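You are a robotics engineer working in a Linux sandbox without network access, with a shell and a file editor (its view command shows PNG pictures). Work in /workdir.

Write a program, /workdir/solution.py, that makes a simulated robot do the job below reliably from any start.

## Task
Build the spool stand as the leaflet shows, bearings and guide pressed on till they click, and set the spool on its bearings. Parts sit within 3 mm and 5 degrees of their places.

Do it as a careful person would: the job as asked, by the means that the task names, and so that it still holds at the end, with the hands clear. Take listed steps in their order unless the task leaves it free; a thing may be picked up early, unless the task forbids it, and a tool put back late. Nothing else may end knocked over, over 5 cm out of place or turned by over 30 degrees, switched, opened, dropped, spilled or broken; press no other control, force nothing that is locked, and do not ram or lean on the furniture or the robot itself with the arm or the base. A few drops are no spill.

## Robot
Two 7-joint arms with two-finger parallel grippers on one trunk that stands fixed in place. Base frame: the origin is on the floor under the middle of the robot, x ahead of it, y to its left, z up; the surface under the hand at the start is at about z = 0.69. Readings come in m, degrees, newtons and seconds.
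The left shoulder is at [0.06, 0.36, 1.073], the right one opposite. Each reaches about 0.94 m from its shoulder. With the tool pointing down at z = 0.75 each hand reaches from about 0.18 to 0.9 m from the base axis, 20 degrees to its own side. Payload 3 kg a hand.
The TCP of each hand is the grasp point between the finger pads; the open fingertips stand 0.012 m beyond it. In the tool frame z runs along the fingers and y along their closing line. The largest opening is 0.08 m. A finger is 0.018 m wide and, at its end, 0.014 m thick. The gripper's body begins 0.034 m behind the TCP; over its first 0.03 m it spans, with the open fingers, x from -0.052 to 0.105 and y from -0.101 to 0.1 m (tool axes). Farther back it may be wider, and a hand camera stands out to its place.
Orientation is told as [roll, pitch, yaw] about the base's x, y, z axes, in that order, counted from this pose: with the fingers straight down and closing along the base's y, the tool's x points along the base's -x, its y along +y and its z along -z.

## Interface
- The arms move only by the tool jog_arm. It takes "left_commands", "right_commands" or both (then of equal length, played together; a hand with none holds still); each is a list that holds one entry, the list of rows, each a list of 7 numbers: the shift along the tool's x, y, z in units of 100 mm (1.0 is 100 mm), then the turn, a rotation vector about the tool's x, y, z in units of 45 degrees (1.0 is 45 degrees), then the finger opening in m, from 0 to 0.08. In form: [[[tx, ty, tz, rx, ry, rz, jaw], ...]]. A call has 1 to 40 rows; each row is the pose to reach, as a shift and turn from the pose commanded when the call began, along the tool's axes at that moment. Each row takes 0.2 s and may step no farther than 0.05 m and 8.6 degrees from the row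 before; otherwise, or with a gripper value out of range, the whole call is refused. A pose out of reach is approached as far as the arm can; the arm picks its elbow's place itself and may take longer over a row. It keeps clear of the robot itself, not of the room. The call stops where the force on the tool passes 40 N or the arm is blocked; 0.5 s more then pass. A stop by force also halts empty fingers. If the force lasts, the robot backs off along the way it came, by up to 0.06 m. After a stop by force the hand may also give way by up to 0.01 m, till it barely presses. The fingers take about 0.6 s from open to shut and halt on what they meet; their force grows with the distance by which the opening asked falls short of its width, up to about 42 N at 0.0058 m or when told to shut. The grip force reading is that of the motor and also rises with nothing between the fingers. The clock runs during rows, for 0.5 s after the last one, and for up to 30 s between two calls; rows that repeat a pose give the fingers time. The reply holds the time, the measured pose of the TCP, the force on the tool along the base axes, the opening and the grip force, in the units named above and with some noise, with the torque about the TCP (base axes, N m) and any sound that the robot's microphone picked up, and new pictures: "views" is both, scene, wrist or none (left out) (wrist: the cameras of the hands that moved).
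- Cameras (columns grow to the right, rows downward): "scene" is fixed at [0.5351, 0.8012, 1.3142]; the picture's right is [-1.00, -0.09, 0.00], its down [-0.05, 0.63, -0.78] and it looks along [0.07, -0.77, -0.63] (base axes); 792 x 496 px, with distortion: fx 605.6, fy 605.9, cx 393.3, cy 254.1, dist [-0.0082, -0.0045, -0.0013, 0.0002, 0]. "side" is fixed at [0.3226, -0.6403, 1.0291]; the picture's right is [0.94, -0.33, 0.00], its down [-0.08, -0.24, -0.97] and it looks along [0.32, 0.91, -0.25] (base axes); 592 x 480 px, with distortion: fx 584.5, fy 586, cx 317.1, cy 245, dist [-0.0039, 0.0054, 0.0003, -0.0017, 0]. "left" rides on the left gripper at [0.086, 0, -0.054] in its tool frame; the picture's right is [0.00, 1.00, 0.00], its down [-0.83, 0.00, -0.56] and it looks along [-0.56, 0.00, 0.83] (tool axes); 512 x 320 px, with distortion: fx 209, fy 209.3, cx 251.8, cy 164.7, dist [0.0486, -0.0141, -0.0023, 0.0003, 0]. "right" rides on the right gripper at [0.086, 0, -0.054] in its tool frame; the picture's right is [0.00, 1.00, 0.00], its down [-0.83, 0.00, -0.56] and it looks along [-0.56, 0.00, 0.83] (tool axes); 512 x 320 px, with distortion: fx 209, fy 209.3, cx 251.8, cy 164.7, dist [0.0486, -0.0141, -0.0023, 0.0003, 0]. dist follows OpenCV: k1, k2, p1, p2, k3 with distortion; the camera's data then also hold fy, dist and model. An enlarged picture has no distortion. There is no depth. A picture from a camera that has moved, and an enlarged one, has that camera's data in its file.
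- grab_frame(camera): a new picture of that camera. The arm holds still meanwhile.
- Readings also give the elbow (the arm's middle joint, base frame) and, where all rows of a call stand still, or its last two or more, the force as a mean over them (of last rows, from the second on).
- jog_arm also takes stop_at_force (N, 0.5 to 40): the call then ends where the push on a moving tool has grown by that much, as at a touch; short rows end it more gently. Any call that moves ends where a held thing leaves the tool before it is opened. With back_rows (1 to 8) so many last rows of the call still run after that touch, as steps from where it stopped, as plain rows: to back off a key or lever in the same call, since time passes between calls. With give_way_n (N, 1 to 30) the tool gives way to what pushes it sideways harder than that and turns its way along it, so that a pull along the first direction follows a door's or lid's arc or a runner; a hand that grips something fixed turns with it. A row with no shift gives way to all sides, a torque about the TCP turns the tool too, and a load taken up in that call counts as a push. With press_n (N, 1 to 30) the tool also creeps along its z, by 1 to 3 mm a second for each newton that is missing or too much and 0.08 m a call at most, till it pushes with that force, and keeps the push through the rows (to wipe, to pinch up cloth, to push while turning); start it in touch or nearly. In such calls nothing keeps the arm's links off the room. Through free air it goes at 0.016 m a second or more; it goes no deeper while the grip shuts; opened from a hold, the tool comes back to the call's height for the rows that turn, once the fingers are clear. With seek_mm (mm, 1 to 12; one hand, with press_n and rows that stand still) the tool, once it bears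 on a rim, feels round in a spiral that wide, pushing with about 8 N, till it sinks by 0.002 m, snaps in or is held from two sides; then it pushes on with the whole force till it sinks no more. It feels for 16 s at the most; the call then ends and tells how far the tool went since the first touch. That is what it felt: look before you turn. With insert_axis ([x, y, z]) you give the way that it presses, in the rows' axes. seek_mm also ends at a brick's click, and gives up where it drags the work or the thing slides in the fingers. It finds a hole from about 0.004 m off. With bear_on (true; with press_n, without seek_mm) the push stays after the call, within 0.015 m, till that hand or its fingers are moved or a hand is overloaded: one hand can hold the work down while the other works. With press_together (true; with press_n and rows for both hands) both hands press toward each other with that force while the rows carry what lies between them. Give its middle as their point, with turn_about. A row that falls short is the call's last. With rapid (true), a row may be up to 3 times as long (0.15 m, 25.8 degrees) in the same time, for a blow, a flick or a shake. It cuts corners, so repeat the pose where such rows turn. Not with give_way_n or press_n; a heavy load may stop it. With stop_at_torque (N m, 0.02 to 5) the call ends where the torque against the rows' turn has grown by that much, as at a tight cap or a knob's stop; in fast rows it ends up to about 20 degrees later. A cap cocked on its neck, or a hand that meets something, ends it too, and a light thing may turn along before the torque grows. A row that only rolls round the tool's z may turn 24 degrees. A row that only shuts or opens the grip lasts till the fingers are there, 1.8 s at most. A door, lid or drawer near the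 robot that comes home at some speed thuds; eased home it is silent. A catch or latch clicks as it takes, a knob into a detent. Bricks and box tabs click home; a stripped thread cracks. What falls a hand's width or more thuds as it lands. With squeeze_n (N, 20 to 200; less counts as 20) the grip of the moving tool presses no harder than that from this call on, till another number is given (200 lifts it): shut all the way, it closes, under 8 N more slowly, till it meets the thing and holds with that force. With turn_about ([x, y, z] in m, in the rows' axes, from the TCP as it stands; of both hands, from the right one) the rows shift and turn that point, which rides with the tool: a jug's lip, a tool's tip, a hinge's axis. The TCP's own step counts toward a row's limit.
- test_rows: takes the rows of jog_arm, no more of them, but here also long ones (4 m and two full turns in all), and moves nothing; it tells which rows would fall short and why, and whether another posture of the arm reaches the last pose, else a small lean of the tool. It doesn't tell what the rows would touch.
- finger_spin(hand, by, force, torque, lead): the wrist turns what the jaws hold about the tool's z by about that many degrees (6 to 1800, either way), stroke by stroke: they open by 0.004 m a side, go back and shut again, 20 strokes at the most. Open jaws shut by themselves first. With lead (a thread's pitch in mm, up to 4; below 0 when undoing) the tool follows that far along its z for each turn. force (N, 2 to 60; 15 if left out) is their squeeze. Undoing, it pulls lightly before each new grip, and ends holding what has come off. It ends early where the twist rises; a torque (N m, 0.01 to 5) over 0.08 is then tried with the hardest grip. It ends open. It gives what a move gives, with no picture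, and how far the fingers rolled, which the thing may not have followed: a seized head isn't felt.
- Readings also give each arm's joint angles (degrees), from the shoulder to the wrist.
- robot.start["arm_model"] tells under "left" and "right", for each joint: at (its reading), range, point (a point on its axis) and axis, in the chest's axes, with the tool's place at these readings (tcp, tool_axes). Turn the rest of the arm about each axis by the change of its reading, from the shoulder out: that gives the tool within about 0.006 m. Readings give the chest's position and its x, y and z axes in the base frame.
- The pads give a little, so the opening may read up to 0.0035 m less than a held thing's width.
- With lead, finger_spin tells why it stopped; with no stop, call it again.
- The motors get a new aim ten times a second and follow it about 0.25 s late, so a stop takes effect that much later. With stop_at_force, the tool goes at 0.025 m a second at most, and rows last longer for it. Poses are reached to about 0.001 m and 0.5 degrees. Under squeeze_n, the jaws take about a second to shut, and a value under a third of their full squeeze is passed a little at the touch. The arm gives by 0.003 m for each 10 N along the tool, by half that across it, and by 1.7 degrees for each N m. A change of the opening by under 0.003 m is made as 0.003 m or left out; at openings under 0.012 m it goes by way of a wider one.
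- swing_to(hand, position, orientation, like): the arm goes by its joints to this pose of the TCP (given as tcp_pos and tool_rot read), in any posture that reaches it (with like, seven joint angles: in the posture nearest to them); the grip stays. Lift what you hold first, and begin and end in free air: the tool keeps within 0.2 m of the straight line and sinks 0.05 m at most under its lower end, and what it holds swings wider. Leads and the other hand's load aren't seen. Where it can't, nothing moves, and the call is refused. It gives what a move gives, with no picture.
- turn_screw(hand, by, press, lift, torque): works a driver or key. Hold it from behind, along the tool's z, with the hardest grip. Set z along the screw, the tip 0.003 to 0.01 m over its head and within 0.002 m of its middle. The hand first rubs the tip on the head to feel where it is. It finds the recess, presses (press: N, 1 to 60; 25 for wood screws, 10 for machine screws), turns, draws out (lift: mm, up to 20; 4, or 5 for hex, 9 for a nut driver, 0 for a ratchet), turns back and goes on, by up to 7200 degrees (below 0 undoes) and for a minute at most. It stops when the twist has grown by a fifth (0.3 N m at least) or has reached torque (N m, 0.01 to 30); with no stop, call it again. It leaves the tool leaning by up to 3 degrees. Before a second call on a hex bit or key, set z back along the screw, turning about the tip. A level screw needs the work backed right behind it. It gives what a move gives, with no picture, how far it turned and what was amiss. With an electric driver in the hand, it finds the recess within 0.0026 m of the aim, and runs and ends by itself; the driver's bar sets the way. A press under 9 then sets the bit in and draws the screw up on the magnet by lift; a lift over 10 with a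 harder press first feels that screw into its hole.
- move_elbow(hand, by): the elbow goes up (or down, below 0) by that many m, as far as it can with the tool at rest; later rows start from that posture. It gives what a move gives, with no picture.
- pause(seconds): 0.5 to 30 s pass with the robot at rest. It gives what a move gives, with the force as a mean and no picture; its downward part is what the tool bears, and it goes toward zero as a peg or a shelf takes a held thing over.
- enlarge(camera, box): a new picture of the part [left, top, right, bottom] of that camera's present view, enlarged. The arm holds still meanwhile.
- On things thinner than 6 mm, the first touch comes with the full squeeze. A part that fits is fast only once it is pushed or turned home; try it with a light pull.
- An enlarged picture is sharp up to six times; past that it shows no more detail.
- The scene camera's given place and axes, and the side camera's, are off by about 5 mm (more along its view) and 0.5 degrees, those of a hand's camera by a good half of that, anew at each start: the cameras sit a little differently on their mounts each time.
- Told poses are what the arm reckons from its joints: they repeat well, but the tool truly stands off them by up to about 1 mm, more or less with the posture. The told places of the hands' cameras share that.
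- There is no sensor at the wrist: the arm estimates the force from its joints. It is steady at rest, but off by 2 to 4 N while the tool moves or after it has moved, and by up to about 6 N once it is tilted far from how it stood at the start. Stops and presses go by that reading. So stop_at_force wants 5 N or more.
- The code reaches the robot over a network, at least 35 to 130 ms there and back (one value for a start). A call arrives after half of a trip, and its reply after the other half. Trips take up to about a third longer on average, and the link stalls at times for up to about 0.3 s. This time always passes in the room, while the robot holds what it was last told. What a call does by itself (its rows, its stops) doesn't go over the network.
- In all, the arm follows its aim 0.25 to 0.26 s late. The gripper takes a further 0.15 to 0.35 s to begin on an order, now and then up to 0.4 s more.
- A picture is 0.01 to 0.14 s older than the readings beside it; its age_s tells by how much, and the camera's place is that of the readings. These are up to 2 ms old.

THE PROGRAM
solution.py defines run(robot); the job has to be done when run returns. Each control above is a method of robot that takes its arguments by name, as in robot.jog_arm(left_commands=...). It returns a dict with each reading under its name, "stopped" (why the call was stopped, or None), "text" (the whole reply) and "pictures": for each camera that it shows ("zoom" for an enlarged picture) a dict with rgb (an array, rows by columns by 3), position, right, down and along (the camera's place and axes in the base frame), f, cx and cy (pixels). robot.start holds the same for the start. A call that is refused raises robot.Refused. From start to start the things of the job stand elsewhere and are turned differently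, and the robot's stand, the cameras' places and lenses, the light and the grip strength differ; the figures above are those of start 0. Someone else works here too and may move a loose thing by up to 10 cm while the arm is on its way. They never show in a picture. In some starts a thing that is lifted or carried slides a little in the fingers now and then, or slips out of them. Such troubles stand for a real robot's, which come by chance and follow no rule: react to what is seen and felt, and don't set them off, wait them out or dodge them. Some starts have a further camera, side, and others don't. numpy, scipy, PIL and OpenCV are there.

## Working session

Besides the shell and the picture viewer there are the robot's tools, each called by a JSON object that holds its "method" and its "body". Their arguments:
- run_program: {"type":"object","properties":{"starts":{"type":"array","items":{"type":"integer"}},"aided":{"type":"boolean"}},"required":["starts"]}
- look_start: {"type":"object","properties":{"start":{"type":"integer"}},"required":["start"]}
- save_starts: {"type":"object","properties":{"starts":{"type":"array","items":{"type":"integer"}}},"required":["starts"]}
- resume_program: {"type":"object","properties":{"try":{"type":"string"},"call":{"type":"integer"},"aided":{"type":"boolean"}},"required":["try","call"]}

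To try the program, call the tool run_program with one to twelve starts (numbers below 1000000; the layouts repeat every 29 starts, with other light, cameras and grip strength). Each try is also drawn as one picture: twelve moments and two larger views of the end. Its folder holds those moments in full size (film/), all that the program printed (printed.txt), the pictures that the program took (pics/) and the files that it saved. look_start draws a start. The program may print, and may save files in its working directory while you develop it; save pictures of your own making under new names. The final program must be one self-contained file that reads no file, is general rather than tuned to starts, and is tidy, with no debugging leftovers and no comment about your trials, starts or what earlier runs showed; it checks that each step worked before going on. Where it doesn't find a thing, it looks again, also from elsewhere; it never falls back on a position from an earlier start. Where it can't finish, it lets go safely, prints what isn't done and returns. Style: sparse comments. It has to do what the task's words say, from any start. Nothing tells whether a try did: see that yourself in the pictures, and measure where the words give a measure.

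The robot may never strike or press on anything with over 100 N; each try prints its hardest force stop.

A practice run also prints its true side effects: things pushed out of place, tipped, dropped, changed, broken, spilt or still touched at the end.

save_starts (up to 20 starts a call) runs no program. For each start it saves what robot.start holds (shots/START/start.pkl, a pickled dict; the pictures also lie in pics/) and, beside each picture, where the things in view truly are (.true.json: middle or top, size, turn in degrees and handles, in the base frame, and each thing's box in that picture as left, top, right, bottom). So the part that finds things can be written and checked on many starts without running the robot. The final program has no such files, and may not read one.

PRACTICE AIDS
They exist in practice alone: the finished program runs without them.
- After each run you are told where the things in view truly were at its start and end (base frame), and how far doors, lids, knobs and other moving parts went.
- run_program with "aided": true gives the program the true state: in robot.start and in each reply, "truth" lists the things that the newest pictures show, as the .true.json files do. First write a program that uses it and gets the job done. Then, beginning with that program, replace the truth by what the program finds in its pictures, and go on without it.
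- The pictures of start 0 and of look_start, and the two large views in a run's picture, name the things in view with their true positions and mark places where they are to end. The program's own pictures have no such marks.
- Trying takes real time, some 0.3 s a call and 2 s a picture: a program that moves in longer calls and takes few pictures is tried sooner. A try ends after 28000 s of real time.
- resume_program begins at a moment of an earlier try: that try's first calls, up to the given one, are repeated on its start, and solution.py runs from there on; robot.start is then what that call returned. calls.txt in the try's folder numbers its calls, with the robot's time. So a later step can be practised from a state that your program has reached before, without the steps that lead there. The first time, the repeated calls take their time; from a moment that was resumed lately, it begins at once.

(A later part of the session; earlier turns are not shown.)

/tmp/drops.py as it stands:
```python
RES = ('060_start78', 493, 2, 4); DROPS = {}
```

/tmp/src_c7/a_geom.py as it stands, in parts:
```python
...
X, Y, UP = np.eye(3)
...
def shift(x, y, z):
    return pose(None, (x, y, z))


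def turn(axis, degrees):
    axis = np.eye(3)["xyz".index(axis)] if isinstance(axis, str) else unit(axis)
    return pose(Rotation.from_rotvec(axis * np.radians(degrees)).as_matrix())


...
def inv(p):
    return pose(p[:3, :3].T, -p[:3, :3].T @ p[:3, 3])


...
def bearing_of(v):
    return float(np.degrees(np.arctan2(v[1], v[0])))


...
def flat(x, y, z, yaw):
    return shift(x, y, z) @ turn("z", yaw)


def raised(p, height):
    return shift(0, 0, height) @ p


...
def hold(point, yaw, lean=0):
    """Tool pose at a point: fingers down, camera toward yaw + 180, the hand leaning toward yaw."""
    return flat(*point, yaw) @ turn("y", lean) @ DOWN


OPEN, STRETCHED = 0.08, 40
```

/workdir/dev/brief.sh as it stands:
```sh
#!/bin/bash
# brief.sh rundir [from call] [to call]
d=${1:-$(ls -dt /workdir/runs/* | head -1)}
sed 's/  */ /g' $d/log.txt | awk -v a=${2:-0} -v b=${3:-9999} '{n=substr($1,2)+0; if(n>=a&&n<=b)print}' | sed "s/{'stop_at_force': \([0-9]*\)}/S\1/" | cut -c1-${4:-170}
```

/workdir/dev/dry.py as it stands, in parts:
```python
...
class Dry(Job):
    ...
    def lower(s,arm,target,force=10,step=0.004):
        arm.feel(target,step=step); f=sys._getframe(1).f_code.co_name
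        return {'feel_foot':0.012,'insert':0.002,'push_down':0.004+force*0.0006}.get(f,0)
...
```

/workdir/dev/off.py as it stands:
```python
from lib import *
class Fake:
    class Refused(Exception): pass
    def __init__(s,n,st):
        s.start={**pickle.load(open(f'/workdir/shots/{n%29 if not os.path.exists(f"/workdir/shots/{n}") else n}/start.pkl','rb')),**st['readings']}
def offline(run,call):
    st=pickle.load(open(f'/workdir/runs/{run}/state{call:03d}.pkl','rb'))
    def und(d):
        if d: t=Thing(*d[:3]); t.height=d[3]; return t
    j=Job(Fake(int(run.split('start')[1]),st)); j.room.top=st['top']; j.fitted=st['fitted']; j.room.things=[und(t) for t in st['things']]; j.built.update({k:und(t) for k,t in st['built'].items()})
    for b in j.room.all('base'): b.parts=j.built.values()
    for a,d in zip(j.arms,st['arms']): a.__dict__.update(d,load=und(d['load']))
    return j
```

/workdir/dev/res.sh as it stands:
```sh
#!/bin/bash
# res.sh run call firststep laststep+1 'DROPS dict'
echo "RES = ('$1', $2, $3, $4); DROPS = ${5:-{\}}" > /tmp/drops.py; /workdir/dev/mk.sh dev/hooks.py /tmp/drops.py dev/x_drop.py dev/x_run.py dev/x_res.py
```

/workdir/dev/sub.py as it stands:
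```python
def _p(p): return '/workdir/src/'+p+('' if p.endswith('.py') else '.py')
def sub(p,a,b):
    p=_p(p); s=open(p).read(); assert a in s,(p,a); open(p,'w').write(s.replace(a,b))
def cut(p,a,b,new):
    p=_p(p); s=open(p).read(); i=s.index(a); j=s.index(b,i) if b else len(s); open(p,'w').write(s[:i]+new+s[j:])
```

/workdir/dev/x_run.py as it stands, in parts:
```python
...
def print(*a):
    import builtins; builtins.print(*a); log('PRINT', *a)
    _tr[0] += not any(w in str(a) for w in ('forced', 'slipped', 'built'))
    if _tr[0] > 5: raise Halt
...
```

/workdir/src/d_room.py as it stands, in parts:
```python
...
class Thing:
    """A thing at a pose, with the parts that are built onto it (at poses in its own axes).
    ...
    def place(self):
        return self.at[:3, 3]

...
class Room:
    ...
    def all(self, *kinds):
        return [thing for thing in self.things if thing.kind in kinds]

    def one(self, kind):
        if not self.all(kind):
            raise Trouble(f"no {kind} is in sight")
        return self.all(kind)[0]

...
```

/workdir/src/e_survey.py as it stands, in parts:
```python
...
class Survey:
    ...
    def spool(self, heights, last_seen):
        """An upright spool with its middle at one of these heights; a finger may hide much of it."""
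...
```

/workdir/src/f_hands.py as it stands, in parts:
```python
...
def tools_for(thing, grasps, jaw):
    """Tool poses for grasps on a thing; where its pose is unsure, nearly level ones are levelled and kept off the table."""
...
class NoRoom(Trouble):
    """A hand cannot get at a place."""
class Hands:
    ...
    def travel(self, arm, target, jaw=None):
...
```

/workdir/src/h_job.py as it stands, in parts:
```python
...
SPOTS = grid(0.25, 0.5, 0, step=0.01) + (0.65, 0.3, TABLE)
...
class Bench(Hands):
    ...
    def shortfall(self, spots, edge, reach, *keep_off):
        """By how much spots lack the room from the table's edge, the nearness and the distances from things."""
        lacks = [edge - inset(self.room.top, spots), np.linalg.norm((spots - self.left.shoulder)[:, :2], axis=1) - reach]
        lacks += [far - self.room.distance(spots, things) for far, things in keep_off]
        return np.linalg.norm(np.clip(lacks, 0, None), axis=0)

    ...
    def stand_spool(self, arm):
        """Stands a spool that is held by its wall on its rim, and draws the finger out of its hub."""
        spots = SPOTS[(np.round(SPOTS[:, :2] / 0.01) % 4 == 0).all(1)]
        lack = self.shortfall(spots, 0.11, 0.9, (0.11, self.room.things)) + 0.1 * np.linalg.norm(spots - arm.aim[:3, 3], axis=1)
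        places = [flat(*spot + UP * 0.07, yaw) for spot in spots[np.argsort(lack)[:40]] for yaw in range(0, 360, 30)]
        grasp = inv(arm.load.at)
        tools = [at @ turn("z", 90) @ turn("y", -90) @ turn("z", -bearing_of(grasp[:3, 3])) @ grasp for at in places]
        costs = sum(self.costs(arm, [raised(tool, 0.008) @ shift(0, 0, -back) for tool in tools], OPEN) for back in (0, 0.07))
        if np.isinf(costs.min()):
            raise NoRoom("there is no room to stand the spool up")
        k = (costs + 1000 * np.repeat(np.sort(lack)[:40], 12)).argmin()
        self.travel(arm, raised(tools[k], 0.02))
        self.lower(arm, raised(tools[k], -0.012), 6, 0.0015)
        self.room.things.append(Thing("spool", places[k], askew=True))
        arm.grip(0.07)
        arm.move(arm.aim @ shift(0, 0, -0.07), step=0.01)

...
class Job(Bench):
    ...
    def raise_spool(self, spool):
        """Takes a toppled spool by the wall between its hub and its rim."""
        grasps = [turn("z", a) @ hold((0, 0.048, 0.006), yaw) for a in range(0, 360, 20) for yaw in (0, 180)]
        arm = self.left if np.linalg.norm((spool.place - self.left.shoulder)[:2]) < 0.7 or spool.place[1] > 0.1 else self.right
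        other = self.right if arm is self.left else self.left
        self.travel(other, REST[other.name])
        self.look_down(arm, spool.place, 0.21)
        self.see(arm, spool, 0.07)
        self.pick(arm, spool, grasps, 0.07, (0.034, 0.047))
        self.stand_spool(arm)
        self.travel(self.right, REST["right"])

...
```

{"method": "run_program", "body": {"starts": [79,80,81,82,83,84,85,86,87,88,89,90], "aided": true}}

```text
start 79: the program ran to its end; ended at 1072 s after 427 calls; force stops 0; side effects: sp spool is still touched; picture: runs/063_start79/film.png
truly, at the start (base frame, m): stand base middle [0.725, 0.087, 0.698], turned -73.0 degrees; side frame middle [0.501, 0.276, 0.699], turned -94.0 degrees; side frame middle [0.639, 0.319, 0.699], turned 87.0 degrees; sample spool middle [0.711, -0.074, 0.766], turned -12.0 degrees; ball bearing middle [0.592, 0.048, 0.705], turned -110.0 degrees; ball bearing middle [0.574, -0.002, 0.705], turned -110.0 degrees; ball bearing middle [0.556, -0.052, 0.705], turned -110.0 degrees; ball bearing middle [0.538, -0.101, 0.705], turned -110.0 degrees; filament guide middle [0.52, -0.151, 0.733], turned -110.0 degrees; peg board middle [0.556, -0.052, 0.699], turned -110.0 degrees; spool cradle middle [0.711, -0.074, 0.698], turned -12.0 degrees
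truly, at the end (base frame, m): stand base middle [0.623, 0.207, 0.698], turned -76.0 degrees; side frame middle [0.641, 0.223, 0.721], turned -76.0 degrees; side frame middle [0.597, 0.212, 0.721], turned 104.0 degrees; sample spool middle [0.703, 0.007, 0.821], turned 34.0 degrees; ball bearing middle [0.628, 0.263, 0.724], turned -76.0 degrees; ball bearing middle [0.647, 0.181, 0.724], turned -76.0 degrees; ball bearing middle [0.61, 0.172, 0.724], turned -76.0 degrees; ball bearing middle [0.591, 0.254, 0.724], turned -76.0 degrees; filament guide middle [0.639, 0.139, 0.735], turned -76.0 degrees; peg board middle [0.556, -0.052, 0.699], turned -110.0 degrees; spool cradle middle [0.685, -0.143, 0.698], turned 31.0 degrees; leaflet middle [0.969, 0.063, 0.823], turned -95.0 degrees
truly, parts that move: spare teaching panel stop button slides from 0 (shut) to 5 (open) mm: 0 at the start, 0 to 0 on the way, 0 at the end
the second frame: the bearing slipped out of the left hand
the second frame: the bearing slipped out of the left hand
the spool: the spool slipped out of the left hand
the spool: there is no room to stand the spool up
the spool: there is no room to stand the spool up
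the spool: there is no room to stand the spool up
the spool: there is no room to stand the spool up
the spool: there is no room to stand the spool up
the spool: there is no room to stand the spool up

start 80: the program ran to its end; ended at 1036 s after 405 calls; force stops 0; side effects: none; picture: runs/063_start80/film.png
truly, at the start (base frame, m): stand base middle [0.791, 0.024, 0.698], turned 108.0 degrees; side frame middle [0.719, 0.351, 0.699], turned -83.0 degrees; side frame middle [0.819, 0.211, 0.699], turned -16.0 degrees; sample spool middle [0.861, -0.139, 0.766], turned -1.0 degrees; ball bearing middle [0.658, 0.03, 0.705], turned -93.0 degrees; ball bearing middle [0.656, -0.023, 0.705], turned -93.0 degrees; ball bearing middle [0.653, -0.076, 0.705], turned -93.0 degrees; ball bearing middle [0.651, -0.129, 0.705], turned -93.0 degrees; filament guide middle [0.648, -0.182, 0.733], turned -93.0 degrees; peg board middle [0.653, -0.076, 0.699], turned -93.0 degrees
truly, at the end (base frame, m): stand base middle [0.725, 0.184, 0.698], turned 111.0 degrees; side frame middle [0.707, 0.164, 0.721], turned 111.0 degrees; side frame middle [0.752, 0.181, 0.721], turned -69.0 degrees; sample spool middle [0.73, 0.172, 0.793], turned 111.0 degrees; ball bearing middle [0.726, 0.126, 0.724], turned 111.0 degrees; ball bearing middle [0.696, 0.204, 0.724], turned 111.0 degrees; ball bearing middle [0.733, 0.219, 0.724], turned -69.0 degrees; ball bearing middle [0.763, 0.14, 0.724], turned -69.0 degrees; filament guide middle [0.7, 0.249, 0.735], turned -67.0 degrees
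the first frame: the frame is not where it was
The stand is built and carries the spool.

start 81: the program ran to its end; ended at 1080 s after 434 calls; force stops 0; side effects: none; picture: runs/063_start81/film.png
truly, at the start (base frame, m): stand base middle [0.759, 0.141, 0.698], turned 161.0 degrees; side frame middle [0.605, 0.353, 0.699], turned 95.0 degrees; side frame middle [0.759, 0.288, 0.699], turned -146.0 degrees; sample spool middle [0.716, -0.013, 0.766], turned -26.0 degrees; ball bearing middle [0.564, 0.165, 0.705], turned -89.0 degrees; ball bearing middle [0.565, 0.112, 0.705], turned -89.0 degrees; ball bearing middle [0.565, 0.059, 0.705], turned -89.0 degrees; ball bearing middle [0.566, 0.006, 0.705], turned -89.0 degrees; filament guide middle [0.567, -0.047, 0.733], turned -89.0 degrees; peg board middle [0.565, 0.059, 0.699], turned -89.0 degrees; spool cradle middle [0.716, -0.013, 0.698], turned -26.0 degrees
truly, at the end (base frame, m): stand base middle [0.717, 0.269, 0.698], turned 153.0 degrees; side frame middle [0.717, 0.242, 0.721], turned 153.0 degrees; side frame middle [0.739, 0.284, 0.721], turned -27.0 degrees; sample spool middle [0.728, 0.263, 0.793], turned -27.0 degrees; ball bearing middle [0.756, 0.227, 0.724], turned -27.0 degrees; ball bearing middle [0.682, 0.265, 0.724], turned -27.0 degrees; ball bearing middle [0.699, 0.3, 0.724], turned 153.0 degrees; ball bearing middle [0.774, 0.262, 0.724], turned -27.0 degrees; filament guide middle [0.655, 0.301, 0.735], turned -27.0 degrees
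truly, parts that move: spare teaching panel stop button slides from 0 (shut) to 5 (open) mm: 0 at the start, 0 to 0 on the way, 0 at the end
the second frame: the frame is not where it was
the second frame: the bearing slipped out of the left hand
The stand is built and carries the spool.

start 82: the program ran to its end; ended at 1095 s after 418 calls; force stops 0; side effects: none; picture: runs/063_start82/film.png
truly, at the start (base frame, m): stand base middle [0.814, 0.097, 0.698], turned -104.0 degrees; side frame middle [0.648, 0.334, 0.699], turned 66.0 degrees; side frame middle [0.778, 0.296, 0.699], turned 94.0 degrees; sample spool middle [0.795, -0.087, 0.766], turned 1.0 degrees; ball bearing middle [0.606, 0.173, 0.705], turned -91.0 degrees; ball bearing middle [0.605, 0.12, 0.705], turned -91.0 degrees; ball bearing middle [0.604, 0.067, 0.705], turned -91.0 degrees; ball bearing middle [0.603, 0.014, 0.705], turned -91.0 degrees; filament guide middle [0.601, -0.039, 0.733], turned -91.0 degrees; peg board middle [0.604, 0.067, 0.699], turned -91.0 degrees; spool cradle middle [0.795, -0.087, 0.698], turned 1.0 degrees
truly, at the end (base frame, m): stand base middle [0.675, 0.313, 0.698], turned -90.0 degrees; side frame middle [0.698, 0.325, 0.721], turned -90.0 degrees; side frame middle [0.651, 0.325, 0.721], turned 89.0 degrees; sample spool middle [0.675, 0.325, 0.793], turned 89.0 degrees; ball bearing middle [0.695, 0.367, 0.724], turned 90.0 degrees; ball bearing middle [0.694, 0.283, 0.724], turned 89.0 degrees; ball bearing middle [0.655, 0.283, 0.724], turned -91.0 degrees; ball bearing middle [0.655, 0.367, 0.724], turned -91.0 degrees; filament guide middle [0.674, 0.243, 0.735], turned -90.0 degrees
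the first frame: the frame slipped out of the left hand
the first frame: the bearing slipped out of the left hand
The stand is built and carries the spool.

start 83: the program ran to its end; ended at 717 s after 299 calls; force stops 0; side effects: none; picture: runs/063_start83/film.png
truly, at the start (base frame, m): stand base middle [0.782, 0.087, 0.698], turned 108.0 degrees; side frame middle [0.595, 0.349, 0.699], turned -70.0 degrees; side frame middle [0.645, 0.085, 0.699], turned -90.0 degrees; sample spool middle [0.762, -0.17, 0.766], turned 0.0 degrees; ball bearing middle [0.546, 0.029, 0.705], turned -91.0 degrees; ball bearing middle [0.546, -0.024, 0.705], turned -91.0 degrees; ball bearing middle [0.545, -0.077, 0.705], turned -91.0 degrees; ball bearing middle [0.544, -0.13, 0.705], turned -91.0 degrees; filament guide middle [0.544, -0.183, 0.733], turned -91.0 degrees; peg board middle [0.545, -0.077, 0.699], turned -91.0 degrees; spool cradle middle [0.762, -0.17, 0.698], turned 0.0 degrees
truly, at the end (base frame, m): stand base middle [0.706, 0.126, 0.698], turned 116.0 degrees; side frame middle [0.69, 0.105, 0.721], turned 116.0 degrees; side frame middle [0.733, 0.126, 0.721], turned -64.0 degrees; sample spool middle [0.711, 0.115, 0.793], turned -64.0 degrees; ball bearing middle [0.712, 0.069, 0.724], turned 116.0 degrees; ball bearing middle [0.675, 0.144, 0.724], turned 116.0 degrees; ball bearing middle [0.711, 0.162, 0.724], turned -65.0 degrees; ball bearing middle [0.748, 0.086, 0.724], turned -65.0 degrees; filament guide middle [0.676, 0.188, 0.735], turned -65.0 degrees
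truly, parts that move: spare teaching panel stop button slides from 0 (shut) to 5 (open) mm: 0 at the start, 0 to 0 on the way, 0 at the end
The stand is built and carries the spool.

start 84: the program ran to its end; ended at 778 s after 308 calls; force stops 0; side effects: none; picture: runs/063_start84/film.png
truly, at the start (base frame, m): stand base middle [0.804, 0.015, 0.698], turned -100.0 degrees; side frame middle [0.681, 0.136, 0.699], turned -117.0 degrees; side frame middle [0.767, 0.308, 0.699], turned 102.0 degrees; sample spool middle [0.819, -0.15, 0.766], turned 18.0 degrees; ball bearing middle [0.674, 0.02, 0.705], turned -86.0 degrees; ball bearing middle [0.677, -0.033, 0.705], turned -86.0 degrees; ball bearing middle [0.68, -0.086, 0.705], turned -86.0 degrees; ball bearing middle [0.684, -0.139, 0.705], turned -86.0 degrees; filament guide middle [0.687, -0.192, 0.733], turned -86.0 degrees; peg board middle [0.68, -0.086, 0.699], turned -86.0 degrees; spool cradle middle [0.819, -0.15, 0.698], turned 18.0 degrees
truly, at the end (base frame, m): stand base middle [0.737, 0.304, 0.698], turned -104.0 degrees; side frame middle [0.717, 0.322, 0.721], turned 76.0 degrees; side frame middle [0.763, 0.31, 0.721], turned -104.0 degrees; sample spool middle [0.741, 0.316, 0.793], turned -104.0 degrees; ball bearing middle [0.77, 0.352, 0.724], turned 76.0 degrees; ball bearing middle [0.75, 0.271, 0.724], turned 76.0 degrees; ball bearing middle [0.711, 0.28, 0.724], turned 76.0 degrees; ball bearing middle [0.731, 0.362, 0.724], turned 76.0 degrees; filament guide middle [0.721, 0.236, 0.735], turned 77.0 degrees
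The stand is built and carries the spool.

start 85: the program ran to its end; ended at 1240 s after 482 calls; force stops 0; side effects: none; picture: runs/063_start85/film.png
truly, at the start (base frame, m): stand base middle [0.79, 0.11, 0.698], turned -79.0 degrees; side frame middle [0.684, 0.156, 0.699], turned -91.0 degrees; side frame middle [0.706, 0.312, 0.699], turned -8.0 degrees; sample spool middle [0.84, -0.177, 0.766], turned 25.0 degrees; ball bearing middle [0.682, 0.016, 0.705], turned -93.0 degrees; ball bearing middle [0.678, -0.037, 0.705], turned -93.0 degrees; ball bearing middle [0.675, -0.09, 0.705], turned -93.0 degrees; ball bearing middle [0.672, -0.143, 0.705], turned -93.0 degrees; filament guide middle [0.669, -0.196, 0.733], turned -93.0 degrees; peg board middle [0.675, -0.09, 0.699], turned -93.0 degrees; spool cradle middle [0.84, -0.177, 0.698], turned 25.0 degrees
truly, at the end (base frame, m): stand base middle [0.722, 0.208, 0.698], turned -80.0 degrees; side frame middle [0.696, 0.216, 0.721], turned 100.0 degrees; side frame middle [0.743, 0.224, 0.721], turned -80.0 degrees; sample spool middle [0.721, 0.22, 0.793], turned -80.0 degrees; ball bearing middle [0.732, 0.265, 0.724], turned -79.0 degrees; ball bearing middle [0.747, 0.182, 0.724], turned -79.0 degrees; ball bearing middle [0.708, 0.175, 0.724], turned 99.0 degrees; ball bearing middle [0.693, 0.258, 0.724], turned 100.0 degrees; filament guide middle [0.734, 0.139, 0.735], turned -80.0 degrees
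the first frame: the frame slipped out of the left hand
the second frame: the bearing slipped out of the left hand
the second frame: the frame slipped out of the left hand
The stand is built and carries the spool.

start 86: the program ran to its end; ended at 656 s after 277 calls; force stops 0; side effects: none; picture: runs/063_start86/film.png
truly, at the start (base frame, m): stand base middle [0.795, 0.108, 0.698], turned 84.0 degrees; side frame middle [0.576, 0.281, 0.699], turned -93.0 degrees; side frame middle [0.779, 0.284, 0.699], turned -92.0 degrees; sample spool middle [0.747, -0.06, 0.766], turned 6.0 degrees; ball bearing middle [0.598, 0.103, 0.705], turned -83.0 degrees; ball bearing middle [0.605, 0.05, 0.705], turned -83.0 degrees; ball bearing middle [0.611, -0.003, 0.705], turned -83.0 degrees; ball bearing middle [0.618, -0.055, 0.705], turned -83.0 degrees; filament guide middle [0.624, -0.108, 0.733], turned -83.0 degrees; peg board middle [0.611, -0.003, 0.699], turned -83.0 degrees; spool cradle middle [0.747, -0.06, 0.698], turned 6.0 degrees
truly, at the end (base frame, m): stand base middle [0.669, 0.246, 0.698], turned 94.0 degrees; side frame middle [0.647, 0.232, 0.721], turned 94.0 degrees; side frame middle [0.694, 0.236, 0.721], turned -86.0 degrees; sample spool middle [0.671, 0.234, 0.793], turned -86.0 degrees; ball bearing middle [0.654, 0.191, 0.724], turned 93.0 degrees; ball bearing middle [0.648, 0.274, 0.724], turned 94.0 degrees; ball bearing middle [0.687, 0.278, 0.724], turned -86.0 degrees; ball bearing middle [0.693, 0.194, 0.724], turned -86.0 degrees; filament guide middle [0.664, 0.316, 0.735], turned -86.0 degrees
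The stand is built and carries the spool.

start 87: the program ran to its end; ended at 904 s after 380 calls; force stops 0; side effects: none; picture: runs/063_start87/film.png
truly, at the start (base frame, m): stand base middle [0.706, 0.13, 0.698], turned -111.0 degrees; side frame middle [0.541, 0.195, 0.699], turned -16.0 degrees; side frame middle [0.603, 0.361, 0.699], turned 157.0 degrees; sample spool middle [0.668, -0.139, 0.766], turned -11.0 degrees; ball bearing middle [0.527, 0.108, 0.705], turned -82.0 degrees; ball bearing middle [0.534, 0.056, 0.705], turned -82.0 degrees; ball bearing middle [0.541, 0.003, 0.705], turned -82.0 degrees; ball bearing middle [0.548, -0.049, 0.705], turned -82.0 degrees; filament guide middle [0.555, -0.102, 0.733], turned -82.0 degrees; spool cradle middle [0.668, -0.139, 0.698], turned -11.0 degrees; peg board middle [0.541, 0.003, 0.699], turned -82.0 degrees
truly, at the end (base frame, m): stand base middle [0.704, 0.126, 0.698], turned -111.0 degrees; side frame middle [0.731, 0.129, 0.721], turned -111.0 degrees; side frame middle [0.687, 0.146, 0.721], turned 68.0 degrees; sample spool middle [0.709, 0.137, 0.793], turned 69.0 degrees; ball bearing middle [0.742, 0.169, 0.724], turned -111.0 degrees; ball bearing middle [0.712, 0.091, 0.724], turned -111.0 degrees; ball bearing middle [0.675, 0.105, 0.724], turned -111.0 degrees; ball bearing middle [0.706, 0.184, 0.724], turned -110.0 degrees; filament guide middle [0.679, 0.061, 0.735], turned -112.0 degrees; roller middle [0.765, -0.539, 0.749], turned -90.0 degrees
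the first frame: the frame slipped out of the left hand
the second frame: the bearing slipped out of the left hand
The stand is built and carries the spool.

start 88: the program ran to its end; ended at 638 s after 280 calls; force stops 0; side effects: none; picture: runs/063_start88/film.png
truly, at the start (base frame, m): stand base middle [0.752, 0.034, 0.698], turned 53.0 degrees; side frame middle [0.581, 0.32, 0.699], turned 69.0 degrees; side frame middle [0.739, 0.278, 0.699], turned 94.0 degrees; sample spool middle [0.763, -0.164, 0.766], turned -19.0 degrees; ball bearing middle [0.555, 0.164, 0.705], turned -86.0 degrees; ball bearing middle [0.558, 0.111, 0.705], turned -86.0 degrees; ball bearing middle [0.561, 0.058, 0.705], turned -86.0 degrees; ball bearing middle [0.565, 0.005, 0.705], turned -86.0 degrees; filament guide middle [0.568, -0.048, 0.733], turned -86.0 degrees; spool cradle middle [0.763, -0.164, 0.698], turned -19.0 degrees; peg board middle [0.561, 0.058, 0.699], turned -86.0 degrees; leaflet middle [1.02, 0.033, 0.823], turned -85.0 degrees
truly, at the end (base frame, m): stand base middle [0.718, 0.22, 0.698], turned 59.0 degrees; side frame middle [0.691, 0.222, 0.721], turned 59.0 degrees; side frame middle [0.732, 0.198, 0.721], turned -121.0 degrees; sample spool middle [0.712, 0.21, 0.793], turned 59.0 degrees; ball bearing middle [0.673, 0.184, 0.724], turned -121.0 degrees; ball bearing middle [0.716, 0.256, 0.724], turned -121.0 degrees; ball bearing middle [0.75, 0.236, 0.724], turned 59.0 degrees; ball bearing middle [0.707, 0.164, 0.724], turned 59.0 degrees; filament guide middle [0.754, 0.28, 0.735], turned -120.0 degrees
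truly, parts that move: spare teaching panel stop button slides from 0 (shut) to 5 (open) mm: 0 at the start, 0 to 0 on the way, 0 at the end
The stand is built and carries the spool.

start 89: the program ran to its end; ended at 1293 s after 495 calls; force stops 0; side effects: none; picture: runs/063_start89/film.png
truly, at the start (base frame, m): stand base middle [0.767, -0.094, 0.698], turned 90.0 degrees; side frame middle [0.576, 0.258, 0.699], turned -101.0 degrees; side frame middle [0.79, 0.088, 0.699], turned 58.0 degrees; sample spool middle [0.756, -0.287, 0.766], turned 10.0 degrees; ball bearing middle [0.575, -0.001, 0.705], turned -97.0 degrees; ball bearing middle [0.568, -0.053, 0.705], turned -97.0 degrees; ball bearing middle [0.561, -0.106, 0.705], turned -97.0 degrees; ball bearing middle [0.555, -0.158, 0.705], turned -97.0 degrees; filament guide middle [0.548, -0.211, 0.733], turned -97.0 degrees; peg board middle [0.561, -0.106, 0.699], turned -97.0 degrees; spool cradle middle [0.756, -0.287, 0.698], turned 10.0 degrees
truly, at the end (base frame, m): stand base middle [0.613, 0.151, 0.698], turned 93.0 degrees; side frame middle [0.591, 0.138, 0.721], turned 93.0 degrees; side frame middle [0.637, 0.14, 0.721], turned -87.0 degrees; sample spool middle [0.614, 0.139, 0.793], turned 92.0 degrees; ball bearing middle [0.597, 0.096, 0.724], turned 93.0 degrees; ball bearing middle [0.592, 0.18, 0.724], turned 93.0 degrees; ball bearing middle [0.631, 0.182, 0.724], turned 89.0 degrees; ball bearing middle [0.635, 0.098, 0.724], turned 89.0 degrees; filament guide middle [0.61, 0.221, 0.735], turned -88.0 degrees
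truly, parts that move: spare teaching panel stop button slides from 0 (shut) to 5 (open) mm: 0 at the start, 0 to 0 on the way, 0 at the end
the first frame: the frame slipped out of the left hand
the second frame: the frame slipped out of the left hand
the spool: the spool slipped out of the left hand
The stand is built and carries the spool.

start 90: the program ran to its end; ended at 970 s after 382 calls; force stops 0; side effects: none; picture: runs/063_start90/film.png
truly, at the start (base frame, m): stand base middle [0.764, -0.048, 0.698], turned 90.0 degrees; side frame middle [0.575, 0.225, 0.699], turned 25.0 degrees; side frame middle [0.801, 0.201, 0.699], turned 97.0 degrees; sample spool middle [0.749, -0.245, 0.766], turned -7.0 degrees; ball bearing middle [0.575, -0.031, 0.705], turned -83.0 degrees; ball bearing middle [0.581, -0.084, 0.705], turned -83.0 degrees; ball bearing middle [0.588, -0.137, 0.705], turned -83.0 degrees; ball bearing middle [0.594, -0.189, 0.705], turned -83.0 degrees; filament guide middle [0.6, -0.242, 0.733], turned -83.0 degrees; peg board middle [0.588, -0.137, 0.699], turned -83.0 degrees; spool cradle middle [0.749, -0.245, 0.698], turned -7.0 degrees; leaflet middle [0.975, 0.04, 0.823], turned -86.0 degrees
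truly, at the end (base frame, m): stand base middle [0.68, 0.091, 0.698], turned 96.0 degrees; side frame middle [0.705, 0.081, 0.721], turned -84.0 degrees; side frame middle [0.658, 0.076, 0.721], turned 96.0 degrees; sample spool middle [0.682, 0.079, 0.793], turned -84.0 degrees; ball bearing middle [0.666, 0.035, 0.724], turned -84.0 degrees; ball bearing middle [0.657, 0.118, 0.724], turned -84.0 degrees; ball bearing middle [0.697, 0.122, 0.724], turned -83.0 degrees; ball bearing middle [0.706, 0.039, 0.724], turned -83.0 degrees; filament guide middle [0.672, 0.16, 0.735], turned -83.0 degrees
the first frame: the base is not where it was
The stand is built and carries the spool.
```

View /workdir/runs/063_start79/film.png

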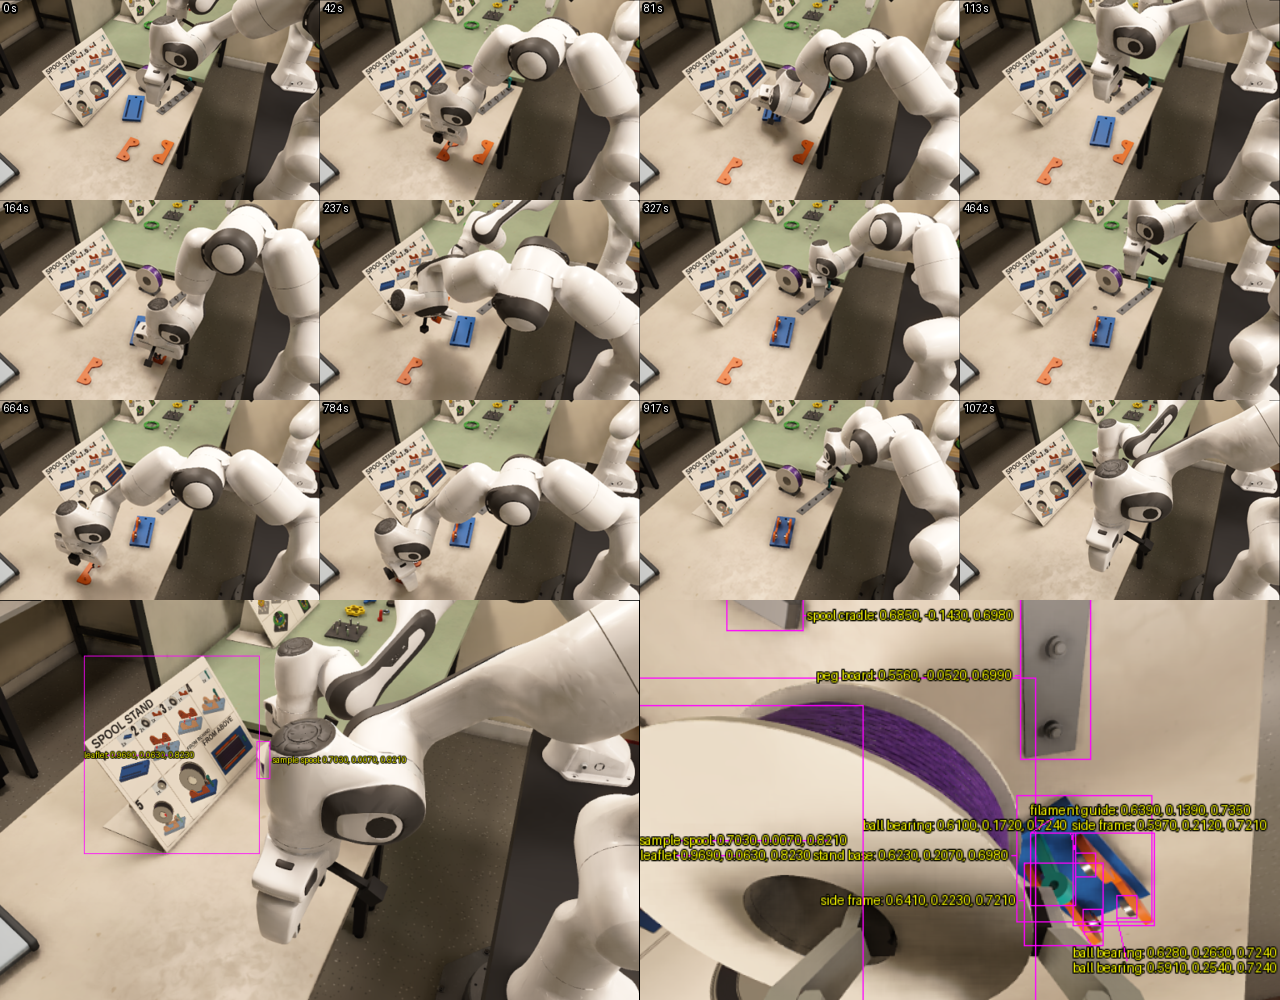

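```bash
cd /workdir; n=$(grep -m1 ">> load_spool" runs/063_start79/log.txt | sed -E 's/^\[([0-9]+).*/\1/'); dev/brief.sh runs/063_start79 $n 420 190 | grep -v -E "blue|mov " | head -80; ls runs/063_start79/state4* runs/063_start79/state3[6-9]*
```

```text
[374] jog l t=955.3 [639.6 140.1 796.6] [-0.3 0.4 13.9] F [ 1.8 0.5 -2.2] w 0.0297 q [ 6 110 38] 
[374] off [-0.3 -0.6 -1.4] 0.3
[374] >> load_spool
[374] >> spool_seated
[374] << seated False [308.05 19.41 -27. ] rpy[ 0. 0. 64.36]
[374] >> pick left spool 0.08 
[375] jog l t=956.8 [640. 140.8 865.2] [-0.3 0.4 13.9] F [ 1.7 -0.4 -1.4] w 0.0297 q [ 7 111 37] 
[376] jog l t=961.5 [710.7 -74.2 863.6] [ 0.2 0.6 -11.9] F [ 0.1 1.3 -0.7] w 0.0794 q [11 55 25] 
[376] off [ 0.5 -0. -2.2] 0.7
[377] jog l t=962.7 [709.7 -74.6 866.4] [ 0. -0.1 -12.4] F [-0.1 0.8 -1.4] w 0.0794 q [11 57 25] 
[378] fit133 purple share 0.99 [712.6 -74. 765.37] rpy[ -0.12 -0.07 -12.13] moved [ 2.27 0.68 -0.63] [-0.12 -0.07 0.07]
[379] jog l t=964.0 [712.8 -74.3 857.8] [ 0. -0.1 -12.4] F [-0.7 1.4 1.2] w 0.0794 q [11 56 25] 
[379] >> lower left 
[380] jog l t=967.9 [712.9 -74.5 813.9] [ 0. -0.1 -12.4] F [ 0.1 0.5 -0.3] w 0.0794 q [11 54 25] S10 
[380] << lower 0.9
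[381] jog l t=969.7 [713. -74.4 814.1] [ 0. -0.1 -12.4] F [-0.3 1.3 2.2] w 0.0459 q [11 54 25] 
[382] jog l t=971.5 [713. -74.7 838.3] [ 0. -0.1 -12.4] F [ 0.8 0.8 -4.7] w 0.0459 q [11 55 25] 
[382] >> lower_spool
[383] jog l t=973.9 [707.7 15.5 830.2] [ 0. -0.2 -29.5] F [0.2 2.6 1.3] w 0.0049 q [13 78 5] stopped in row 7 (left hand): the held thing left the tool; the commanded pose is now the measure
[383] !! lower_spool the spool slipped out of the left hand
[383] !! load_spool the spool slipped out of the left hand
[383] PRINT the spool: the spool slipped out of the left hand
[383] >> recover False
[384] jog l t=975.7 [707.6 15.8 829.1] [ -0.1 -0.2 -29.5] F [ 1.5 0.8 -1.2] w 0.0165 q [13 78 5] 
[385] jog l t=977.5 [707.6 15.5 888.9] [ -0.1 -0.2 -29.5] F [ 1.1 1.3 -2.2] w 0.0165 q [14 79 4] 
[388] jog r t=981.6 [ 420.2 -480.3 1020.1] [-0.1 -0.1 0. ] F [-0.4 -0.4 -1.8] w 0.0297 q [-16 153 -11] 
[388] >> look_round
[389] jog l t=982.6 [707.5 15.7 900.6] [ -0.1 -0.2 -29.5] F [ 0.6 1.2 -2. ] w 0.0165 q [14 79 4] 
[390] jog l t=987.6 [ 560.2 179.7 1040.9] [ 0.2 -0.3 -0.4] F [0.8 0.3 0.8] w 0.0799 q [ 10 124 19] 
[391] jog r t=988.6 [ 420.2 -480.2 1020.1] [-0.1 -0.1 0. ] F [-1.4 -1. -1.2] w 0.0297 q [-16 153 -11] 
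[392] jog r t=994.5 [ 560.1 -179.8 1040.3] [-0.2 -0.1 -0.2] F [ 0.8 -1.2 -1.4] w 0.0799 q [ 6 124 20] 
[396] jog r t=1003.6 [ 420.2 -479.2 1020.1] [-0.1 0.1 0. ] F [0.7 0.4 0.4] w 0.0799 q [-14 153 -11] 
[396] ROOM toppled spool[700 11 713]0/tilt0 base[625 206 706]-76 next table[ 456 -196 690]0
[396] >> load_spool
[396] >> raise_spool toppled spool
[397] jog l t=1008.9 [ 450.1 500.2 1001.8] [ 0.4 -0.3 -0.3] F [ 0.3 -0.1 0.5] w 0.0799 q [-12 149 -16] 
[397] off [0.1 0.2 1.8] 0.6
[398] jog l t=1010.1 [450.3 500.3 999.7] [-0.3 0. 0.2] F [1.5 0.7 1.1] w 0.0799 q [-12 148 -16] 
[399] jog r t=1018.3 [699.3 10.7 900.5] [ 0.1 -0.3 29.8] F [-1.7 -0.4 0.3] w 0.0799 q [10 77 4] 
[400] fit139 fit_flange share 1.00 [707.61 4.66 712.65] rpy[-0.15 -0.28 0. ] tilt 0
[400] >> pick right toppled spool 0.07 
[401] jog r t=1022.3 [699.3 10.7 900.5] [ 0.1 -0.3 29.8] F [-1.8 -0.5 0.3] w 0.0799 q [10 77 4] 
[402] jog r t=1025.6 [666.1 29.2 765.9] [ 0.1 -0.2 59.9] F [ 0.3 -1.6 -1.5] w 0.0699 q [ 14 81 -18] 
[403] fit140 fit_flange share 0.82 [707.76 4.82 712.92] rpy[ 0.12 -0.2 0. ] tilt 0
[404] jog r t=1030.7 [666.1 29.2 758.8] [ 0.1 -0.2 59.9] F [ 0.1 -1.6 -1.1] w 0.0699 q [ 13 80 -18] 
[404] >> lower right 
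[405] jog r t=1034.1 [666.7 28.8 719.5] [ 0.1 -0.2 59.9] F [-0.2 0.3 0.7] w 0.0699 q [ 13 77 -18] S10 
[405] << lower 0.67
[406] jog r t=1035.9 [667. 28.7 719.5] [ 0.1 -0.3 59.8] F [-2. -0.2 5.3] w 0.0392 q [ 13 77 -18] 
[407] jog r t=1037.7 [666.6 29. 744.4] [-0.2 -0.4 59.9] F [ 1.1 0.6 -2.6] w 0.0413 q [ 13 79 -18] 
[407] >> stand_spool right
[407] !! stand_spool there is no room to stand the spool up
[407] !! raise_spool there is no room to stand the spool up
[407] !! load_spool there is no room to stand the spool up
[407] PRINT the spool: there is no room to stand the spool up
[407] >> recover False
[409] jog r t=1041.5 [665.8 28.8 764.3] [ 0.1 -0.3 59.9] F [ 1.1 0.2 -3.6] w 0.0413 q [ 14 81 -18] 
[411] jog l t=1044.5 [450.3 499.8 999.7] [0.2 0.2 0.2] F [1. 2.4 0.2] w 0.0799 q [-12 148 -15] 
[411] >> put_away right
[411] >> stand_spool right
[411] !! stand_spool there is no room to stand the spool up
[411] !! put_away there is no room to stand the spool up
[411] !! recover there is no room to stand the spool up
[411] PRINT the spool: there is no room to stand the spool up
[411] >> recover False
[413] jog r t=1048.3 [666.2 28.6 783.7] [ 0.1 -0.3 59.9] F [ 1.9 0.3 -5.2] w 0.0413 q [ 14 82 -19] 
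[415] jog l t=1051.3 [ 450.1 500. 1000.8] [-0.3 0. -0.3] F [0. 0.4 0.4] w 0.0799 q [-12 148 -16] 
[415] >> put_away right
[415] >> stand_spool right
[415] !! stand_spool there is no room to stand the spool up
[415] !! put_away there is no room to stand the spool up
[415] !! recover there is no room to stand the spool up
[415] PRINT the spool: there is no room to stand the spool up
[415] >> recover False
[417] jog r t=1055.1 [666.5 28.7 804.4] [ 0.1 -0.3 59.9] F [ 0.8 -0.5 -5.5] w 0.0413 q [ 14 82 -19] 
[419] jog l t=1058.1 [450.1 499.8 999.8] [0.2 0.2 0.2] F [ 0.4 0.6 -0.4] w 0.0799 q [-12 148 -15] 
[419] >> put_away right
[419] >> stand_spool right
[419] !! stand_spool there is no room to stand the spool up
[419] !! put_away there is no room to stand the spool up
runs/063_start79/state362.pkl
runs/063_start79/state367.pkl
runs/063_start79/state374.pkl
runs/063_start79/state383.pkl
runs/063_start79/state388.pkl
runs/063_start79/state396.pkl
runs/063_start79/state407.pkl
runs/063_start79/state411.pkl
runs/063_start79/state415.pkl
runs/063_start79/state419.pkl
runs/063_start79/state423.pkl
```

```bash
cd /workdir/dev; cat > t_stand.py <<'E'
from off import *
import time
j=offline('063_start79',407); self=j; arm=j.right
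print([(t.kind,np.round(t.place*1000)) for t in j.room.things if t.kind!='bearing'])
spots = SPOTS[(np.round(SPOTS[:, :2] / 0.01) % 4 == 0).all(1)]
lack = self.shortfall(spots, 0.11, 0.9, (0.11, self.room.things))
grasp = inv(arm.load.at); load=arm.load
for a in j.arms:
    a.load=load; t=time.time(); out=[]
    for s,l in zip(spots,lack):
        if l>0.05: continue
        places = [flat(*s + UP * 0.07, yaw) for yaw in range(0, 360, 30)]
        tools = [at @ turn("z", 90) @ turn("y", -90) @ turn("z", -bearing_of(grasp[:3, 3])) @ grasp for at in places]
        costs = sum(self.costs(a, [raised(tool, 0.008) @ shift(0, 0, -back) for tool in tools], OPEN) for back in (0, 0.07))
        if np.isfinite(costs.min()): out.append(f'({s[0]*100:.0f},{s[1]*100:.0f}) l{l*1000:.0f} c{costs.min():.0f}@{30*costs.argmin()}')
    print(a.name,len(out),(lack<=0.05).sum(),*out[:24],time.time()-t)
j=offline('063_start79',396); sp=j.room.one('toppled spool'); sp.at=shift(0.7078,0.0048,0.713)
grasps = [turn("z", a) @ hold((0, 0.048, 0.006), yaw) for a in range(0, 360, 20) for yaw in (0, 180)]
for a in j.arms: print(a.name, j.costs(a,tools_for(sp,grasps,0.07),0.07,[sp]).min())
E
python3 t_stand.py; sed -n '/def shortfall/,/def workplaces/p' ../src/h_job.py
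```

```text
[('cradle', array([710., -74., 690.])), ('leaflet', array([872.,  76., 690.])), ('base', array([625., 206., 706.])), ('board', array([556., -48., 694.])), ('next table', array([ 456., -196.,  690.]))]
left 123 128 (52,36) l49 c184@330 (52,40) l46 c184@330 (52,44) l46 c184@330 (52,48) l46 c184@330 (52,52) l46 c184@0 (52,56) l46 c183@30 (52,60) l46 c183@30 (52,64) l47 c183@30 (52,68) l48 c183@30 (52,72) l49 c183@30 (56,36) l29 c184@240 (56,40) l6 c184@330 (56,44) l6 c184@330 (56,48) l6 c184@330 (56,52) l6 c183@30 (56,56) l6 c183@30 (56,60) l6 c183@30 (56,64) l7 c183@30 (56,68) l8 c183@30 (56,72) l22 c183@30 (60,36) l38 c185@240 (60,40) l0 c184@300 (60,44) l0 c184@330 (60,48) l0 c183@30 14.494599342346191
right 10 128 (52,36) l49 c184@300 (52,40) l46 c194@300 (56,36) l29 c184@300 (60,36) l38 c219@300 (72,8) l46 c230@330 (76,16) l33 c200@330 (80,0) l45 c230@270 (80,4) l41 c206@270 (80,8) l38 c213@270 (80,12) l34 c215@330 10.016701698303223
left 0.11743879548663358
right 0.3103999270248871
    def shortfall(self, spots, edge, reach, *keep_off):
        """By how much spots lack the room from the table's edge, the nearness and the distances from things."""
        lacks = [edge - inset(self.room.top, spots), np.linalg.norm((spots - self.left.shoulder)[:, :2], axis=1) - reach]
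        lacks += [far - self.room.distance(spots, things) for far, things in keep_off]
        return np.linalg.norm(np.clip(lacks, 0, None), axis=0)

    def workplaces(self):
```

```bash
cd /workdir/dev; cat > e1.py <<'E'
from sub import *
cut('h_job','''        spots = SPOTS[(np.round(SPOTS[:, :2] / 0.01) % 4 == 0).all(1)]''','''        self.travel(arm, raised(tools[k], 0.02))
        self.lower(arm, raised(tools[k], -0.012), 6, 0.0015)
        self.room.things.append(Thing("spool", places[k], askew=True))''','''        spots, grasp = SPOTS[(np.round(SPOTS[:, :2] / 0.01) % 4 == 0).all(1)], inv(arm.load.at)
        lack = self.shortfall(spots, 0.11, 0.9, (0.11, self.room.things)) + 0.1 * np.linalg.norm(spots - arm.aim[:3, 3], axis=1)
        for spot in spots[np.argsort(lack)[:150]]:
            places = [flat(*spot + UP * 0.07, yaw) for yaw in range(0, 360, 30)]
            tools = [at @ turn("z", 90) @ turn("y", -90) @ turn("z", -bearing_of(grasp[:3, 3])) @ grasp for at in places]
            costs = sum(self.costs(arm, [raised(tool, 0.008) @ shift(0, 0, -back) for tool in tools], OPEN) for back in (0, 0.07))
            if costs.min() < 240:
                break
        else:
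            raise NoRoom("there is no room to stand the spool up")
        k = costs.argmin()
''')
sub('h_job','''        arm = self.left if np.linalg.norm((spool.place - self.left.shoulder)[:2]) < 0.7 or spool.place[1] > 0.1 else self.right
        other = self.right if arm is self.left else self.left
''','''        left, right = (self.costs(arm, tools_for(spool, grasps, 0.07), 0.07, [spool]).min() for arm in self.arms)
        arm, other = self.arms if left <= max(right, 15) else self.arms[::-1]
''')
E
python3 e1.py; sed -n '/def stand_spool/,/def put_away/p' ../src/h_job.py; cd ..; dev/res.sh 063_start79 396 3 4
```

```text
    def stand_spool(self, arm):
        """Stands a spool that is held by its wall on its rim, and draws the finger out of its hub."""
        spots, grasp = SPOTS[(np.round(SPOTS[:, :2] / 0.01) % 4 == 0).all(1)], inv(arm.load.at)
        lack = self.shortfall(spots, 0.11, 0.9, (0.11, self.room.things)) + 0.1 * np.linalg.norm(spots - arm.aim[:3, 3], axis=1)
        for spot in spots[np.argsort(lack)[:150]]:
            places = [flat(*spot + UP * 0.07, yaw) for yaw in range(0, 360, 30)]
            tools = [at @ turn("z", 90) @ turn("y", -90) @ turn("z", -bearing_of(grasp[:3, 3])) @ grasp for at in places]
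            costs = sum(self.costs(arm, [raised(tool, 0.008) @ shift(0, 0, -back) for tool in tools], OPEN) for back in (0, 0.07))
            if costs.min() < 240:
                break
        else:
            raise NoRoom("there is no room to stand the spool up")
        k = costs.argmin()
        self.travel(arm, raised(tools[k], 0.02))
        self.lower(arm, raised(tools[k], -0.012), 6, 0.0015)
        self.room.things.append(Thing("spool", places[k], askew=True))
        arm.grip(0.07)
        arm.move(arm.aim @ shift(0, 0, -0.07), step=0.01)

    def put_away(self, arm):
```

{"method": "resume_program", "body": {"try": "063_start79", "call": 396, "aided": true}}

```text
start 79: the program ran to its end; ended at 1109 s after 40 calls; force stops 0; side effects: none; picture: runs/064_start79/film.png
truly, at the start (base frame, m): stand base middle [0.725, 0.087, 0.698], turned -73.0 degrees; side frame middle [0.501, 0.276, 0.699], turned -94.0 degrees; side frame middle [0.639, 0.319, 0.699], turned 87.0 degrees; sample spool middle [0.711, -0.074, 0.766], turned -12.0 degrees; ball bearing middle [0.592, 0.048, 0.705], turned -110.0 degrees; ball bearing middle [0.574, -0.002, 0.705], turned -110.0 degrees; ball bearing middle [0.556, -0.052, 0.705], turned -110.0 degrees; ball bearing middle [0.538, -0.101, 0.705], turned -110.0 degrees; filament guide middle [0.52, -0.151, 0.733], turned -110.0 degrees; peg board middle [0.556, -0.052, 0.699], turned -110.0 degrees; spool cradle middle [0.711, -0.074, 0.698], turned -12.0 degrees
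truly, at the end (base frame, m): stand base middle [0.623, 0.207, 0.698], turned -76.0 degrees; side frame middle [0.643, 0.223, 0.721], turned -76.0 degrees; side frame middle [0.597, 0.212, 0.721], turned 104.0 degrees; sample spool middle [0.619, 0.218, 0.793], turned -76.0 degrees; ball bearing middle [0.629, 0.263, 0.724], turned -76.0 degrees; ball bearing middle [0.649, 0.182, 0.724], turned -76.0 degrees; ball bearing middle [0.61, 0.173, 0.724], turned -76.0 degrees; ball bearing middle [0.59, 0.254, 0.724], turned -76.0 degrees; filament guide middle [0.639, 0.139, 0.735], turned -76.0 degrees; roller middle [0.765, -0.539, 0.749], turned -90.0 degrees
truly, parts that move: spare teaching panel stop button slides from 0 (shut) to 5 (open) mm: 0 at the start, 0 to 0 on the way, 0 at the end
```

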